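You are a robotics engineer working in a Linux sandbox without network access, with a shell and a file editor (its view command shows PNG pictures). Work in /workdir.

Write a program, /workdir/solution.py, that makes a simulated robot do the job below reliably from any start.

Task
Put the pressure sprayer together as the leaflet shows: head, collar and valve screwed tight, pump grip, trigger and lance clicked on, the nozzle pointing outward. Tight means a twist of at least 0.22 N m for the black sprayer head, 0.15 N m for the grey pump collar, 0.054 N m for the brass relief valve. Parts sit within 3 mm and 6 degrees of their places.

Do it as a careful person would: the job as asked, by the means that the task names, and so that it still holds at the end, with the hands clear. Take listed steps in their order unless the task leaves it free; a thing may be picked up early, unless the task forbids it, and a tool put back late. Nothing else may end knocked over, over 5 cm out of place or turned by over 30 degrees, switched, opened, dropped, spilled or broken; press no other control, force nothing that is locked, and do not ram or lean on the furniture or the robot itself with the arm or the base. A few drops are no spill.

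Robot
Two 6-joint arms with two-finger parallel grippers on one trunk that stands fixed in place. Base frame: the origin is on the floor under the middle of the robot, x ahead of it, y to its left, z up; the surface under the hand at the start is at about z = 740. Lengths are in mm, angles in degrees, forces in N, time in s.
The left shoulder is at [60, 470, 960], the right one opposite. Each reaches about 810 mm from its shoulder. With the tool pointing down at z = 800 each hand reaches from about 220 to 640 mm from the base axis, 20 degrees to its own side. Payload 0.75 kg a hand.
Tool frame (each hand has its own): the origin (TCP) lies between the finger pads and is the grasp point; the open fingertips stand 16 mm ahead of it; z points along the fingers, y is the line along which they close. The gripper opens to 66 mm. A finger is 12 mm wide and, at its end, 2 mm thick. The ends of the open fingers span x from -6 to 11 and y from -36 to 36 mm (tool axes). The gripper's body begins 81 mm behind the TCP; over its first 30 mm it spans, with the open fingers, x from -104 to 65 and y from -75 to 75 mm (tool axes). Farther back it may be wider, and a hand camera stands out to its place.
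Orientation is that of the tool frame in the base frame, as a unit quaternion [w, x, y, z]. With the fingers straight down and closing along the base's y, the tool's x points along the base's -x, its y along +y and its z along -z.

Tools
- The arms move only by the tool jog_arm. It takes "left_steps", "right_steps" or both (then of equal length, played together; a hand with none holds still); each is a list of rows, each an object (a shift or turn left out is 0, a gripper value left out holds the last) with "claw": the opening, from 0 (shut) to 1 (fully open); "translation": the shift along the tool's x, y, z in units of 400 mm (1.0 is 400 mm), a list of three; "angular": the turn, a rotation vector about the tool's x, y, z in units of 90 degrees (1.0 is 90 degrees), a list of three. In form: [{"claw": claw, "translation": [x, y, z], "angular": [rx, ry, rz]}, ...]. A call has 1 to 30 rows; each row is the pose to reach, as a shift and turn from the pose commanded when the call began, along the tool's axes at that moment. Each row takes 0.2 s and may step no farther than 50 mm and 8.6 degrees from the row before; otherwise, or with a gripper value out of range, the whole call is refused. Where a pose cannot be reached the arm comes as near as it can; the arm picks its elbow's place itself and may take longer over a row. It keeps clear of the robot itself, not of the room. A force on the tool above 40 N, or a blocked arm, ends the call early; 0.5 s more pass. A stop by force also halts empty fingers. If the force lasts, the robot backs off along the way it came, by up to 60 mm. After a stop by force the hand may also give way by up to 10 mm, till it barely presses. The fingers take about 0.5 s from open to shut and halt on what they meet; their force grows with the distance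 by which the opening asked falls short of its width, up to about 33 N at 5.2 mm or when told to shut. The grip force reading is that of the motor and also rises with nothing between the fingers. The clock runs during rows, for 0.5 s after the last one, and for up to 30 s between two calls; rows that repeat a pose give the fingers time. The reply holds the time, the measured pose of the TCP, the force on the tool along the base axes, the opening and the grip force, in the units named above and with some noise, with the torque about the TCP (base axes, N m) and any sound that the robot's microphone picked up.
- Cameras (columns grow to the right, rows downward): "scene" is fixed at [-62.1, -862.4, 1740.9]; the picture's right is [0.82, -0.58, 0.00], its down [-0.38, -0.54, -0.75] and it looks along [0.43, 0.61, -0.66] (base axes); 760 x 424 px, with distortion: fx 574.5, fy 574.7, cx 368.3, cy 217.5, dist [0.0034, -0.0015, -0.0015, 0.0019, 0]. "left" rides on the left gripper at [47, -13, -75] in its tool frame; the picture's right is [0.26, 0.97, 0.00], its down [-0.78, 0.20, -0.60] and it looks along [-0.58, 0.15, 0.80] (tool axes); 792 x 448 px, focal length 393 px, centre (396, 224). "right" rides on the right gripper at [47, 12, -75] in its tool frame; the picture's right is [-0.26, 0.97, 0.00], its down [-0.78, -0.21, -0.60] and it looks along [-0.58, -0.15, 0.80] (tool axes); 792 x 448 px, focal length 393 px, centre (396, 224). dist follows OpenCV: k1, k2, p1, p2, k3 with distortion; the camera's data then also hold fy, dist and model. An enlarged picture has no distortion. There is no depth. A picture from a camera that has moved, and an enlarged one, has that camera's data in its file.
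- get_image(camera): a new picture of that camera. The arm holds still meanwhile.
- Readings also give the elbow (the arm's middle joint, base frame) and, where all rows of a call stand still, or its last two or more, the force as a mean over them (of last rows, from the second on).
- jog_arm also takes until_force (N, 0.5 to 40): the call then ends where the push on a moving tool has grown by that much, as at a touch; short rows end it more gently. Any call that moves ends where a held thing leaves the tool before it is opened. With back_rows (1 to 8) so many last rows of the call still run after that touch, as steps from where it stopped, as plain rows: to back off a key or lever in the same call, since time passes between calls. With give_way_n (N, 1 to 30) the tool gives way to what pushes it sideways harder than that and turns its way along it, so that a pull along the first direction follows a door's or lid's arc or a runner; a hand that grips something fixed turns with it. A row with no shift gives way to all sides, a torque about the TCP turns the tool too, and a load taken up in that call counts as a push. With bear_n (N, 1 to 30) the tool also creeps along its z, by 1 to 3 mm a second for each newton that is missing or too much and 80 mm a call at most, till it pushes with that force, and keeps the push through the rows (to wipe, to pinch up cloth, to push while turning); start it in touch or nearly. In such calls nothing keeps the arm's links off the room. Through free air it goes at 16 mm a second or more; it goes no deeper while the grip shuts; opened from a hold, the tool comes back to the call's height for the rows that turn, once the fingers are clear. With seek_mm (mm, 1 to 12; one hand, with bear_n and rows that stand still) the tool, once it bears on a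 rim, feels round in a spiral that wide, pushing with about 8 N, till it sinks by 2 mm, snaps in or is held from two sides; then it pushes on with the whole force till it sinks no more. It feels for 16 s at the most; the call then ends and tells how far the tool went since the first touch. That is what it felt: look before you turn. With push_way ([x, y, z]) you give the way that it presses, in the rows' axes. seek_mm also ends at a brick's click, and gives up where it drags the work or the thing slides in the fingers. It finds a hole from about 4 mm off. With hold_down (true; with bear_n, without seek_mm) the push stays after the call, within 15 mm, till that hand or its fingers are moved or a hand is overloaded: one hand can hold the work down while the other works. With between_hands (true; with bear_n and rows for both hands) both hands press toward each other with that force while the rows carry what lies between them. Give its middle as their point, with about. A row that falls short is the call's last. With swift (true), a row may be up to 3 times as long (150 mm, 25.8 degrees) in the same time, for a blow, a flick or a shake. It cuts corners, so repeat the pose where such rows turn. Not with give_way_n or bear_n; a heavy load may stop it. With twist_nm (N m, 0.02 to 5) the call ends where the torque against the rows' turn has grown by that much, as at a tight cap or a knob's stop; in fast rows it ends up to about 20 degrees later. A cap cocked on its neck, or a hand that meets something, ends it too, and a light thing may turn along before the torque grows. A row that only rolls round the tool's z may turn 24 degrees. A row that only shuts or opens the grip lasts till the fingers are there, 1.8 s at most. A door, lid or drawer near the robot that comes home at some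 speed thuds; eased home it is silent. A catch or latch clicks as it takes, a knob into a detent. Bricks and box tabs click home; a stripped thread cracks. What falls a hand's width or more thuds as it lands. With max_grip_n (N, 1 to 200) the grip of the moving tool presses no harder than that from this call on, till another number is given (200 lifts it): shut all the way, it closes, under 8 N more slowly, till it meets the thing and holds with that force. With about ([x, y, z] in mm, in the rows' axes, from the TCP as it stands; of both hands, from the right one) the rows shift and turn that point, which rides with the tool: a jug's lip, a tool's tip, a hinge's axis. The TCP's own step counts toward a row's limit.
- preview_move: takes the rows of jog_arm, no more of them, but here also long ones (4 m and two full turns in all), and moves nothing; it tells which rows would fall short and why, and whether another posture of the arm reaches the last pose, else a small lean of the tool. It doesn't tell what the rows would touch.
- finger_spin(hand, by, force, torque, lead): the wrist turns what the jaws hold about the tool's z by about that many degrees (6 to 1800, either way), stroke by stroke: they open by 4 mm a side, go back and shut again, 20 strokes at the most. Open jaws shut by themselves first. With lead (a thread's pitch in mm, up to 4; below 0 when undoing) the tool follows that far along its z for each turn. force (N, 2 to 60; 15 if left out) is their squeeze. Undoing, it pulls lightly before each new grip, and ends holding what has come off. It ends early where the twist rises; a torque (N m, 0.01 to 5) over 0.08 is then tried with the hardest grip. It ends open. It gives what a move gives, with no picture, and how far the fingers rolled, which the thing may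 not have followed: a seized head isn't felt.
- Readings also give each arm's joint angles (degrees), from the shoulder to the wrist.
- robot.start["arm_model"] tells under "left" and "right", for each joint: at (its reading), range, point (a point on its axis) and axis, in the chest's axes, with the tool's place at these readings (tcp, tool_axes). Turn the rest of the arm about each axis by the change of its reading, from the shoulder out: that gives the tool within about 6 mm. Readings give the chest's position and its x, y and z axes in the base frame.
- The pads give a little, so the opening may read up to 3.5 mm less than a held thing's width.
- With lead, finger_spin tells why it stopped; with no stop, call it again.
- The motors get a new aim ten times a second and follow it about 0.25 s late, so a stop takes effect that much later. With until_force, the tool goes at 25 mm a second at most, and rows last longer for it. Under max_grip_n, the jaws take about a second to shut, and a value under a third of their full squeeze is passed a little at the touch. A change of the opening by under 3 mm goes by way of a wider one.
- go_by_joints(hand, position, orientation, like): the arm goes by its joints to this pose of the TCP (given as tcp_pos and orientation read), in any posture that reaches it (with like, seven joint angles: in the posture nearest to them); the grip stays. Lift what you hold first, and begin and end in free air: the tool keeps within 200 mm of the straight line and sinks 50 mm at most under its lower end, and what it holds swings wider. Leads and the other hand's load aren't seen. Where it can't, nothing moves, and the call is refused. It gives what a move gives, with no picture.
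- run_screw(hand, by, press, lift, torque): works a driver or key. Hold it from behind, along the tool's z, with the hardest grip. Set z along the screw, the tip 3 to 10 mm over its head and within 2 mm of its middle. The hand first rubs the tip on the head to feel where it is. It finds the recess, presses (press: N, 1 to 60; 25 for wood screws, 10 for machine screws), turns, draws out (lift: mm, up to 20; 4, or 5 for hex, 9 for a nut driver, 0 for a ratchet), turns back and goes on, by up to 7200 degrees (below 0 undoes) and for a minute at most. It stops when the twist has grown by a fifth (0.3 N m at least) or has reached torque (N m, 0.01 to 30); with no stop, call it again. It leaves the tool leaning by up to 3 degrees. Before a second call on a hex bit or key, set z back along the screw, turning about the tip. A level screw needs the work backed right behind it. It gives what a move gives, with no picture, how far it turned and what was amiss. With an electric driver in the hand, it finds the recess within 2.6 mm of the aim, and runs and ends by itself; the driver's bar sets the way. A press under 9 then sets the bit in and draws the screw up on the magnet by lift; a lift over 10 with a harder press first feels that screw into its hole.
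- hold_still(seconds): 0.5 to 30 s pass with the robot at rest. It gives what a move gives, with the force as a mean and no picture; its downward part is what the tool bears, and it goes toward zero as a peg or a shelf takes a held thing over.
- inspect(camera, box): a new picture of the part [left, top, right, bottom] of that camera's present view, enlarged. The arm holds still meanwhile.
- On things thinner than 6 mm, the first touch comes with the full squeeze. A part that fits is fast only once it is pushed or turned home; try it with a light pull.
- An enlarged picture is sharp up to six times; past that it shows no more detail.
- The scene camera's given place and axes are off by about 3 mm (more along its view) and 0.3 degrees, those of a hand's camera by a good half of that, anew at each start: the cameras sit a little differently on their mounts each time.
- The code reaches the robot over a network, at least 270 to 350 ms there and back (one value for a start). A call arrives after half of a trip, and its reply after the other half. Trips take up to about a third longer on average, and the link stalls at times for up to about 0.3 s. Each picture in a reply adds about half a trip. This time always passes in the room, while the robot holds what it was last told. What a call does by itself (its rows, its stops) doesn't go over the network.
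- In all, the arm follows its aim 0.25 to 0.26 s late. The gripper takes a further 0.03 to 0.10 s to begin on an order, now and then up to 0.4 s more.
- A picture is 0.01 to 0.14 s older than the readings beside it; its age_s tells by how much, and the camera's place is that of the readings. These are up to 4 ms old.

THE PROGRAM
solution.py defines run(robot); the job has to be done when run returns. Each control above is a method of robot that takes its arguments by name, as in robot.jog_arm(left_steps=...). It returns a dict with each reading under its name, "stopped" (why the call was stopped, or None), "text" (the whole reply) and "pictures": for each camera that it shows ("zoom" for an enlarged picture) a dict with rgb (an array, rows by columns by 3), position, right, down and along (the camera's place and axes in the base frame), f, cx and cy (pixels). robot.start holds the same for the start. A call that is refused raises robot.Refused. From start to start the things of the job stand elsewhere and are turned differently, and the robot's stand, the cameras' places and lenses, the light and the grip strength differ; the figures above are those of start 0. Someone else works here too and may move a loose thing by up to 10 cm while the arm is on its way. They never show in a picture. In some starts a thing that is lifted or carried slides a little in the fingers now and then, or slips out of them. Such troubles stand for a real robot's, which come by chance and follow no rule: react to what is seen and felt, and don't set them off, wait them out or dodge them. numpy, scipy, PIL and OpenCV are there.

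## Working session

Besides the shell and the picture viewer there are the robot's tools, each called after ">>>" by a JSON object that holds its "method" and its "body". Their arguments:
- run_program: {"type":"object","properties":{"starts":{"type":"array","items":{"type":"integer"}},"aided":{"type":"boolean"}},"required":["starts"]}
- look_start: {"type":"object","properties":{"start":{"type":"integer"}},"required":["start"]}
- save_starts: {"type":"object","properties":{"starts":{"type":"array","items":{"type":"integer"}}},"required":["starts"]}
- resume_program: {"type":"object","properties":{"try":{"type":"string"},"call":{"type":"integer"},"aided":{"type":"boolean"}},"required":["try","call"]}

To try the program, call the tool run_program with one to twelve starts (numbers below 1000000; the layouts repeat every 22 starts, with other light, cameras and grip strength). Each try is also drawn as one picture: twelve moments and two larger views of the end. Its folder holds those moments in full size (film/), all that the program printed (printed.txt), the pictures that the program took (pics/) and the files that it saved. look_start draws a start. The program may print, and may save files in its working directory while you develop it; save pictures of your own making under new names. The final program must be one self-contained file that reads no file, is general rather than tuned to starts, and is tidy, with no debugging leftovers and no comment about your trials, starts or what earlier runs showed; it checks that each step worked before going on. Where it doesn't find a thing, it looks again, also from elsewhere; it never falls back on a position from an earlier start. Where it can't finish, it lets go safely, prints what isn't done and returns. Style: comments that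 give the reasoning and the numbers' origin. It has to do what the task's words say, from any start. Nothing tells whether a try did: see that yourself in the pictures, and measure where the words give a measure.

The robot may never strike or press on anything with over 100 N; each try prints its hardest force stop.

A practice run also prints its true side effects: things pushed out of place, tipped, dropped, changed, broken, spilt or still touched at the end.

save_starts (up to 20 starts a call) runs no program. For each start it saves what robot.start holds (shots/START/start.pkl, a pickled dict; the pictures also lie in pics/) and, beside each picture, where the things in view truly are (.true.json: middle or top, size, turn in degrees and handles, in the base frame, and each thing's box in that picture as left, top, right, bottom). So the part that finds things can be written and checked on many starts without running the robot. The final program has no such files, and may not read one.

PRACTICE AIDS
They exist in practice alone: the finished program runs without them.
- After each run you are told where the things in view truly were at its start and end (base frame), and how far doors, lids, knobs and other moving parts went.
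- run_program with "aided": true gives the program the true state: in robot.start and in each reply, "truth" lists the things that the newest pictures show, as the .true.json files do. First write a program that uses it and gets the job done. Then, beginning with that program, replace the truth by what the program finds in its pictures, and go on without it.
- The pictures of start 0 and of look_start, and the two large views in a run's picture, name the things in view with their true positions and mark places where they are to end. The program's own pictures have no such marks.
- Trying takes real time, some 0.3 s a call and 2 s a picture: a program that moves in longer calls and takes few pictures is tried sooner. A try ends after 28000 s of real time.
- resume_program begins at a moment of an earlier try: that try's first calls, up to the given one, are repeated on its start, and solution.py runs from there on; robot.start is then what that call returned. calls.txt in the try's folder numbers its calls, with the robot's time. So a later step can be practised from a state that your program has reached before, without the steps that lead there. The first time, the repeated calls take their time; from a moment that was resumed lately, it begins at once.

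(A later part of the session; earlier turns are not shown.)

```bash
cat /tmp/bash_jobs.1000/6b876bb33ac6/rc; echo; cat /tmp/a.txt; echo; cat /tmp/b.txt; wc /workdir/src/*.py
```

```text
0 t970 cpu78 [291.  42.] []
1 t923 cpu80 [290.  30.] []
2 t943 cpu60 [290.  80.] []
3 t867 cpu41 [290. -30.] []
4 t922 cpu50 [290. -40.] []
5 t938 cpu55 [340.  70.] []
6 t880 cpu51 [290. -80.] []
7 t872 cpu42 [272. -30.] []
8 t929 cpu45 [307. -36.] []
9 t908 cpu47 [305. -40.] []

21 t938 cpu74 [340.  50.] []
17 t943 cpu187 [340.  70.] ['lance: no grasp reaches the lance where it lies', 'the lance would not go on in 6 attempts']
11 t907 cpu54 [290. -40.] []
12 t930 cpu68 [293. -39.] []
13 t888 cpu52 [290. -40.] []
14 t861 cpu43 [291. -38.] []
15 t882 cpu57 [280. -47.] []
16 t928 cpu45 [290. -40.] []
   140    449   3724 /workdir/src/10_geometry.py
   200   1185   9455 /workdir/src/20_solids.py
   109    824   6518 /workdir/src/25_parts.py
   284   1786  14750 /workdir/src/30_arm.py
   240   1494  12845 /workdir/src/40_camera.py
   148   1085   8739 /workdir/src/50_fitting.py
   199   1362  11446 /workdir/src/55_finding.py
   193   1283  10840 /workdir/src/60_pilot.py
   127    976   6924 /workdir/src/65_grasps.py
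   142    843   7462 /workdir/src/70_eyes.py
   137    826   7363 /workdir/src/75_hands.py
   173   1060   8860 /workdir/src/80_sprayer.py
   221   1254  10946 /workdir/src/85_screwing.py
   346   1874  18037 /workdir/src/90_job.py
  2659  16301 137909 totalcat: /tmp/bash_jobs.1000/6b876bb33ac6/rc: No such file or directory
```

```bash
cd /workdir; cat src/25_parts.py src/30_arm.py
```

```text
# --------------------------------------------------------------------------------------
# The things on the table
# --------------------------------------------------------------------------------------

class Thing:
    """A rigid thing. `local` is its pose in the base frame or, while an arm holds it, in the tool's."""

    def __init__(self, name, shape, colour=None, turned=True):
        self.name, self.shape, self.colour = name, shape, colour
        self.turned = turned        # looks the same all round its axis
        self.local = self.arm = None
        self.skin = shape.surface(6.0)
        self.middle = (self.skin.min(0) + self.skin.max(0)) / 2
        self.radius = norm(self.skin - self.middle).max()

    @property
    def pose(self):
        return self.local if self.arm is None else self.arm.tool @ self.local

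    @property
    def centre(self):
        return carry(self.pose, self.middle)

    def pose_in(self, view):
        return self.local if self.arm is None else view.tools[self.arm.side] @ self.local

    def probes(self):
        """Some points in the thing, and some in the air close round it."""
        points = np.random.default_rng(0).uniform(self.skin.min(0) - 10, self.skin.max(0) + 10, (4000, 3))
        around = Hull(self.skin).distance(points)
        return points[self.shape.distance(points) < 0][:150], points[(around > 3) & (around < 10)][:150]

    @functools.cache
    def rests(self, steadiness):
        """The poses in which the thing rests on z = 0, with its middle over the origin, and to which
        it comes back when it is tilted by `steadiness` degrees."""
        most = 90 if self.name == "seal" else 180       # the seal is alike on both sides
        tilts = [turn_x(np.radians(tilt)) @ turn_z(np.radians(roll)) for tilt in range(0, most + 1, 2)
                 for roll in ([0] if self.turned or tilt % 180 == 0 else range(0, 360, 5))]
        ups = np.array(tilts)[:, 2]
        grid = np.array(list(itertools.product(*np.linspace(self.skin.min(0), self.skin.max(0), 30).T)))
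        mass_centre = grid[self.shape.distance(grid) < 0].mean(0)
        heights = ((mass_centre - self.skin[ConvexHull(self.skin).vertices]) @ ups.T).max(0)
        frames = [spin(yaw) @ pose(tilt) @ shift(*-self.middle) for tilt, height in zip(tilts, heights)
                  if height <= heights[ups @ tilt[2] > np.cos(np.radians(steadiness + 0.1))].min()
                  for yaw in ([0] if self.turned and abs(tilt[2, 2]) > 0.99 else range(0, 360, 15))]
        return [shift(z=-carry(frame, self.skin)[:, 2].min()) @ frame for frame in frames]


def cup(x, y, radius, height, bore):
    outline = (0, 0), (radius, 0), (radius, height), (bore, height), (bore, 0.1), (0, 0.1)
    return Placed(Lathe(*outline), shift(x, y))


FLASK_BODY = (0, 0), (52, 0), (52, 9.8), (51.8, 9.8), (51.8, 16.7), (39.3, 64), (26.9, 106), (26.9, 128), (21.2, 133)
# Where the handle and the short arm of the head have their holes (x), and their top (z).
VALVE_HOLE, TRIGGER_HOLE, LANCE_HOLE, DECK = -40.3, -70.3, 40.8, 46.0


def make_parts():
    """The parts in the leaflet's order. Sizes were measured in enlarged pictures; each frame
    stands at the part's foot with z along its axis, x towards the lance's side."""
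    nozzle = Placed(Lathe((0, 0), (5.6, 0), (6.5, 10), (2.7, 18), (0, 18)), pose(turn_y(np.radians(76)), (40, 0, 65.7)))
    bends = [(0, 0, 35), (0, 0, 48.4), (3.2, 0, 54.6), (8.8, 0, 57.5), (40.5, 0, 65.9)]
    return [
        Thing("flask", colour="teal", shape=Lathe(*FLASK_BODY, (21.2, 149), (20.4, 150), (18.3, 150), (18.3, 10), (0, 10))),
        Thing("strainer", colour="pale", shape=Lathe(
            (0, 0), (16.8, 0), (16.8, 85), (21, 85), (21, 88), (16, 88), (16, 94.5), (15, 96), (14, 96), (14, 3), (0, 3))),
        Thing("seal", colour="red", shape=Lathe((17.2, 0), (21.2, 0), (21.2, 4.2), (17.2, 4.2))),
        Thing("head", colour="black", turned=False, shape=Union(
            Lathe((22, 0), (26.4, 0), (26.4, 19), (26, 21), (26, 43.5), (21.9, 50), (16.5, 50), (16.5, 60.5),
                  (14, 62), (14, 28), (22, 28)),
            block((-87.6, -24), (-9.3, 9.3), (28.3, DECK), 2), block((24, 51.8), (-9.3, 9.3), (26.3, DECK), 2),
            block((-87.3, -76.3), (-8.7, 8.7), (4.5, 33), 2),
            Mouth((VALVE_HOLE, 0, DECK), 4.1), Mouth((TRIGGER_HOLE, 0, DECK), 4.1), Mouth((LANCE_HOLE, 0, DECK), 4.9))),
        Thing("barrel", colour="yellow", shape=Lathe(
            (0, 0), (10.4, 0), (12.6, 3), (12.6, 115), (16.1, 115), (16.1, 118), (11, 118), (11, 4), (0, 4))),
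        Thing("rod", colour="pale", shape=Lathe(
            (0, 0), (8, 0), (10, 4), (10, 12.5), (4, 16), (4, 140.5), (3, 142), (0, 142))),
        Thing("collar", colour="pale", shape=Lathe(
            (17.5, 0), (21.2, 0), (21.2, 14.8), (20.2, 17), (4.5, 17), (4.5, 14), (17.5, 14))),
        Thing("grip", colour="yellow", shape=Lathe(
            (4.3, 0), (9, 0), (9, 10.5), (19, 15.6), (19, 25.3), (14.3, 30), (0, 30), (0, 12), (4.3, 12))),
        Thing("valve", colour="yellow", shape=Lathe(
            (0, 0), (2.7, 0), (3.7, 1), (3.7, 9), (7.9, 9), (7.9, 22.4), (7, 25), (3, 25), (3, 28), (0, 28))),
        Thing("trigger", colour="red", shape=Lathe(
            (0, 0), (2.6, 0), (3.6, 1), (3.6, 9), (9.2, 9), (10.3, 11), (10.3, 20), (7.8, 23), (0, 23))),
        Thing("lance", colour="yellow", turned=False, shape=Union(
            Lathe((0, 0), (3.5, 0), (4.5, 1), (4.5, 14), (7.8, 14), (7.8, 33.7), (4.8, 36), (0, 36)),
            nozzle, *[tube(start, end, 3.1) for start, end in zip(bends, bends[1:])])),
    ]


# The three parts that come in holders of the board, in its frame.
HOLDERS = {"seal": shift(-90, 230, 8), "rod": shift(-90, -130, 0), "lance": shift(20, -300, 2) @ spin(-90)}


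def make_fixtures():
    """What belongs to the board, in the frame of the middle of its top (x away from the robot)."""
    return [
        Thing("board", block((-160, 160), (-420, 420), (-BOARD_THICKNESS, 0)), turned=False),
        Thing("rails", Union(*[block((-115, -65), (y - 3, y + 3), (0, 8)) for y in (219, 241)])),
        Thing("barrel cup", cup(-60, 330, 19, 23, 13.5)), Thing("rod cup", cup(-90, -130, 17.3, 21, 11.2)),
        Thing("valve cup", cup(20, -140, 11.5, 10, 5)), Thing("trigger cup", cup(20, -220, 11.5, 10, 5)),
        Thing("lance cup", Union(cup(20, -300, 12, 16, 5.5), block((9, 31), (-338.5, -329.5), (0, 62)))),
        Thing("leaflet", loft((-9, 172, 400, -395, 55), (260, 340, 400, -395, 55))),
    ]


# --------------------------------------------------------------------------------------
# The arms
# --------------------------------------------------------------------------------------

# Link lengths as robot.start["arm_model"] gives them; the upper arm is 300 long with a 60 crank.
UPPER_ARM, CRANK, FOREARM, HAND = np.hypot(300, 60), np.arctan2(60, 300), 300.0, 200.0
FULL_OPENING = 66.0
ROW_MM, ROW_DEGREES, ROWS_PER_CALL = 45.0, 8.0, 30      # a little inside jog_arm's limits
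STICTION = np.radians([0.3, 0.6, 0.5, 0.1, 0.1, 0.15])  # how far a joint's aim must lead before it moves
SAG = np.radians([0, 1.0, 0.5, 0, 0, 0])                # how far the joints hang below their aim
STIFFNESS = np.degrees([750, 4600, 4000, 1300, 650, 500])       # N mm a radian, from torque against lead
PADS = (0.0, 0.0, 10.0)                                 # where the fingers hold, in the tool frame

# The hand in the tool frame, measured in pictures taken by the other hand. A finger's y counts
# from its tip's inner face.
FINGER = [[(16, 0, 10.5, 0, 2), (0, -7, 13, 1, 9), (-33, -21, 19, 3.4, 22), (-50, -29, 20, 4.6, 28), (-73, -21, 21, 6, 28)],
          [(-36, 0, 21, 3.6, 23), (-44, 0, 27, 4.2, 26), (-54, 0, 28, 5, 28), (-66, 0, 21, 6, 28)]]
PALM = Union(block((-40, 30), (-77, 77), (-100, -73)), block((-40, 30), (-40, 40), (-230, -100)),
             block((-115, -40), (-30, 30), (-138, -90)), block((30, 65), (-28, 28), (-100, -68)))
LIMB = block((-30, 30), (-35, 35), (-20, 320))
ANY_OPENING = (0.0, FULL_OPENING)


@functools.cache
def swept_fingers(narrow, wide):
    """Both fingers with all that they sweep between two openings, and points on the whole hand."""
    fingers = Union(*[loft(*[(z, x0, x1, side * (y0 + narrow / 2), side * (y1 + wide / 2)) for z, x0, x1, y0, y1 in piece])
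                      for piece in FINGER for side in (1, -1)])
    return fingers, np.vstack([PALM.surface(40), fingers.surface(20)])


def hand_shape(*widths):
    return swept_fingers(round(min(widths)), round(max(widths)))


class Link:
    """Passes calls to the robot, keeps the newest readings and listens for the catches."""

    def __init__(self, robot):
        self.robot = robot
        self.readings = robot.start
        self.latched = False        # a catch snaps as it takes, and pops as it lets go

    def call(self, name, **arguments):
        try:
            reply = getattr(self.robot, name)(**arguments)
        except self.robot.Refused as refusal:
            raise NoWay(f"{name} was refused: {refusal}") from refusal
        if "left_tcp_pos" in reply:
            self.readings = reply
        for sound in re.findall(r"\b(snap|click|pop)", reply["text"].partition("heard:")[2].partition("\n")[0]):
            self.latched = sound != "pop"
        return reply


class Arm:
    """One arm. `joints` are always the motors' angles; poses are true ones unless named read.

    What is read differs from the truth by `errors`: an offset in each joint, a twist of the
    camera on its mount and a twist of the arm's foot. They are measured at every start.
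    """

    def __init__(self, link, side):
        self.link, self.side = link, side
        start = link.readings
        model = start["arm_model"][side]
        self.shoulder = np.add(model["point"][1], start["chest position"])
        self.limits = np.radians(np.delete(model["range"], 2, axis=0))
        self.errors = np.zeros(18)
        self.opening = FULL_OPENING
        self.slack = np.zeros(6)                # where each joint's aim lies in its friction band
        self.load = None                        # the part held
        axes = Rotation.from_matrix(np.transpose(model["tool_axes"])).as_matrix()
        self.aim = pose(axes, start[side + "_tcp_pos"])     # rows count from this commanded pose
        # The camera's mount as the task gives it; the two hands mirror each other.
        mirror = 1 if side == "left" else -1
        right, along = unit(np.array([[0.255 * mirror, 0.967, 0], [-0.576, 0.152 * mirror, 0.803]]))
        axes = Rotation.from_matrix(np.c_[right, np.cross(along, right), along]).as_matrix()
        self.mount = pose(axes, [47.07, -12.42 * mirror, -75.44])
        # A picture's camera data differ from the tool's reading by a steady bias.
        given, read = camera_frame(start["pictures"][side]), self.aim @ self.mount
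        self.picture_bias = (read[:3, :3] @ given[:3, :3].T, read[:3, 3] - given[:3, 3])

    def chain(self, joints):
        """Elbow, wrist and tool pose of the ideal arm."""
        waist = turn_z(joints[0])
        elbow = self.shoulder + waist @ turn_y(joints[1] + CRANK)[:, 2] * UPPER_ARM
        forearm = waist @ turn_y(joints[1] + joints[2] - np.pi / 2)
        wrist = elbow + forearm[:, 0] * FOREARM
        axes = forearm @ turn_x(joints[3]) @ turn_y(joints[4] + np.pi / 2) @ turn_z(joints[5])
        return elbow, wrist, pose(axes, wrist + axes[:, 2] * HAND)

    def solve(self, tool):
        """The ideal arm's joints for a tool pose (elbow up), or None beyond its reach."""
        wrist = tool[:3, 3] - tool[:3, 2] * HAND - self.shoulder
        span = norm(wrist)
        if not 100 < span < UPPER_ARM + FOREARM:
            return None
        rise = np.arcsin(wrist[2] / span)
        upper = np.arccos((UPPER_ARM ** 2 + span ** 2 - FOREARM ** 2) / (2 * UPPER_ARM * span))
        lower = np.arccos((FOREARM ** 2 + span ** 2 - UPPER_ARM ** 2) / (2 * FOREARM * span))
        waist, shoulder = np.arctan2(wrist[1], wrist[0]), np.pi / 2 - rise - upper - CRANK
        m = (turn_z(waist) @ turn_y(lower - rise)).T @ tool[:3, :3]
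        return np.array([waist, shoulder, upper + lower + CRANK, np.arctan2(m[1, 2], -m[2, 2]),
                         np.arccos(np.clip(m[0, 2], -1, 1)), np.arctan2(m[0, 1], -m[0, 0])])

    def foot(self, errors):
        return shift(*self.shoulder) @ twist_pose(errors[12:]) @ shift(*-self.shoulder)

    def tool_at(self, joints, errors=None):
        errors = self.errors if errors is None else errors
        return self.foot(errors) @ self.chain(joints + errors[:6])[2]

    def camera_at(self, joints, errors=None):
        errors = self.errors if errors is None else errors
        return self.tool_at(joints, errors) @ self.mount @ twist_pose(errors[6:12])

    def fingers(self, joints, *widths):
        """The fingers as a solid in the base frame."""
        return Placed(hand_shape(*widths)[0], self.tool_at(joints))

    def bulk(self, joints):
        """The rest of the arm."""
        elbow, wrist, _ = self.chain(joints + self.errors[:6])
        return Union(Placed(PALM, self.tool_at(joints)), *[Placed(LIMB, pose(swing(UP, unit(end - start)), start))
                                                           for start, end in ((self.shoulder, elbow), (elbow, wrist))])

    def body(self, joints, width):
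        return Union(self.fingers(joints, width), self.bulk(joints))

    def joints_for(self, tool, spare=0.0):
        """Joints for a true tool pose, or None if it is out of reach.

        `spare` (degrees) is kept from the limits, the stretched elbow and the straight wrist.
        """
        joints = self.solve(inverse(self.foot(self.errors)) @ tool)
        if joints is None:
            return None
        joints = joints - self.errors[:6]
        low, high = self.limits.T + np.radians(2 + spare) * np.array([[1], [-1]])
        low[2], low[4] = CRANK + np.radians(8 + 2.5 * spare), np.radians(9 + 2 * spare)
        high[1] = self.limits[1, 1] - np.radians(0.7 + 0.3 * spare)      # the farthest parts need all of the shoulder
        return joints if np.all((low < joints) & (joints < high)) else None

    def reading(self, name):
        return self.link.readings[f"{self.side}_{name}"]

    def read_pose(self):
        """The quaternion is rounded to a tenth of a degree, so the joint angles refine it."""
        signs = [-1, 1, 1, -1, 1, -1] if self.side == "left" else 1
        by_joints = self.chain(np.radians(np.delete(self.reading("joint angles"), 2)) * signs)[2]
        by_quaternion = pose(Rotation.from_quat(np.roll(self.reading("orientation"), -1)).as_matrix())
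        return pose(blend(by_joints, by_quaternion, 0.5)[:3, :3], self.reading("tcp_pos"))

    @property
    def joints(self):
        return self.solve(self.read_pose())

    @property
    def tool(self):
        return self.tool_at(self.joints)

    @property
    def width(self):
        return self.reading("grip_width")

    @property
    def touching(self):
        """In free air the joints' friction reads as up to 5 N upwards, and as up to 19 N in all."""
        return self.reading("force")[2] > 7.5 or norm(self.reading("force")) > 23

    def picture_joints(self, picture):
        given = camera_frame(picture)
        read = pose(self.picture_bias[0] @ given[:3, :3], given[:3, 3] + self.picture_bias[1])
        return self.solve(read @ inverse(self.mount))

    def go(self, joints):
        """One move by the robot's own planner. It leaves the commanded pose exactly known."""
        aim = self.chain(joints)[2]
        self.link.call("go_by_joints", hand=self.side, position=aim[:3, 3].tolist(), like=self.reading("joint angles"),
                       orientation=np.roll(Rotation.from_matrix(aim[:3, :3]).as_quat(), 1).tolist())
        self.aim, self.slack = aim, np.zeros(6)

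    def send(self, aims, openings=None, **options):
        """Commands these read poses, one row each."""
        rows = list(zip(aims, openings or itertools.repeat(self.opening)))
        for first in range(0, len(rows), ROWS_PER_CALL):
            batch, steps = rows[first:first + ROWS_PER_CALL], []
            for aim, opening in batch:
                twist = pose_twist(inverse(self.aim) @ aim)
                steps.append({"angular": (twist[:3] / (np.pi / 2)).tolist(), "translation": (twist[3:] / 400).tolist(),
                              "claw": float(opening / FULL_OPENING)})
            reply = self.link.call("jog_arm", **{self.side + "_steps": steps}, **options)
            self.aim, self.opening = batch[-1]
            if reply["stopped"]:
                self.aim, self.slack = self.read_pose(), np.zeros(6)
                raise Trouble(f"the {self.side} arm was {reply['stopped']}")
            if "out of reach" in reply["text"]:     # the call ended at some row, so the aim is unknown
                self.aim = self.read_pose()
                self.go(self.joints - SAG)
                raise Trouble(f"the {self.side} arm fell short of a pose")

    def follow(self, waypoints, pace=1.0, rest=0):
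        """Leads the aim through joint waypoints at `pace` times the top speed, then rests some rows."""
        aims, previous = [self.aim], self.solve(self.aim)
        for joints in waypoints:
            count = 1
            while True:
                steps = [aims[-1]] + [self.chain(previous + (joints - previous) * (i + 1) / count)[2]
                                      for i in range(count)]
                twists = np.array([pose_twist(inverse(a) @ b) for a, b in zip(steps, steps[1:])])
                excess = max(norm(twists[:, 3:]).max() / ROW_MM,
                             np.degrees(norm(twists[:, :3]).max()) / ROW_DEGREES) / pace
                if excess <= 1:
                    break
                count = int(np.ceil(count * excess))
            aims += steps[1:]
            self.slack, previous = np.clip(self.slack + joints - previous, -STICTION, STICTION), joints
        self.send(aims[1:] + aims[-1:] * rest)

    def nudge(self, change):
        """Turns the joints by `change`; the aim of one that reverses first crosses its friction band."""
        take_up = np.where(change == 0, 0, np.sign(change) * STICTION - self.slack)
        begun = self.solve(self.aim) + take_up
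        small = abs(change).max() < np.radians(1)
        self.follow([begun + change] if small else [begun, begun + change], 0.3, rest=1)

    def miss(self, target, point, joints):
        """The twist (base axes) that would bring this point of the tool to where `target` has it."""
        tool = self.tool_at(joints)
        return np.r_[turn_vector(target[:3, :3] @ tool[:3, :3].T), carry(target, point) - carry(tool, point)]

    def step_towards(self, target, point, tolerance):
        """Each joint that moves adds scatter, so this takes as few as will do, the wrist's first."""
        joints = self.joints
        miss = self.miss(target, point, joints) / tolerance
        slopes = np.transpose([miss - self.miss(target, point, joints + step) / tolerance for step in 1e-4 * np.eye(6)]) / 1e-4
        for used in ([3], [4], [1], [3, 4], [1, 4], [3, 4, 5], [1, 3, 4, 5], [0, 1, 3, 4, 5], [1, 2, 3, 4, 5], [0, 1, 2, 3, 4, 5]):
            change = np.zeros(6)
            change[used] = np.linalg.lstsq(slopes[:, used], miss, rcond=None)[0]
            if norm(miss - slopes @ change) < 0.6:
                break
        return change

    def settle(self, target, tolerance, point=PADS, tries=8):
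        """Tries to bring a point of the tool within `tolerance` (a spread) of the target.

        The joints stick and slip, so each try lands some 0.9 mm off at random. It doesn't
        push on against what it touches. Returns how many mm are left.
        """
        touches = 0
        for tried in itertools.count():
            if self.touching:
                touches += 1
                self.relax()
            miss = self.miss(target, point, self.joints)
            left = norm(miss / tolerance)
            if left < 1 or tried == tries or touches * norm(miss[3:]) > 4:
                return norm(miss[3:])
            self.nudge(self.step_towards(target, point, tolerance) * (1.0 if left > 8 else 0.7))

    def sink(self, depth):
        """Lowers the tool by the shoulder alone, which shakes the other joints least."""
        self.nudge(np.eye(6)[1] * depth / norm((self.tool[:3, 3] - self.shoulder)[:2]))

    def set_fingers(self, opening, rows=2, **options):
        self.opening = float(np.clip(opening, 0, FULL_OPENING))
        self.send([self.aim] * rows, **options)

    def pressing(self, joints, force):
        """The aim at which the arm, held up at these joints, pushes with this force at its pads.

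        The force readings are lost in the joints' friction, but the joints are good springs.
        """
        pads = np.array([carry(self.tool_at(joints + step), PADS) for step in 1e-4 * np.eye(7, 6)])
        lead = (pads[:6] - pads[6]) / 1e-4 @ force / STIFFNESS
        return joints - SAG + lead + np.clip(lead, -STICTION, STICTION)

    def relax(self):
        """Takes the aim to where the arm stands, so that it pushes on nothing."""
        self.follow([self.joints - SAG], 0.3)
        self.slack = np.zeros(6)
```

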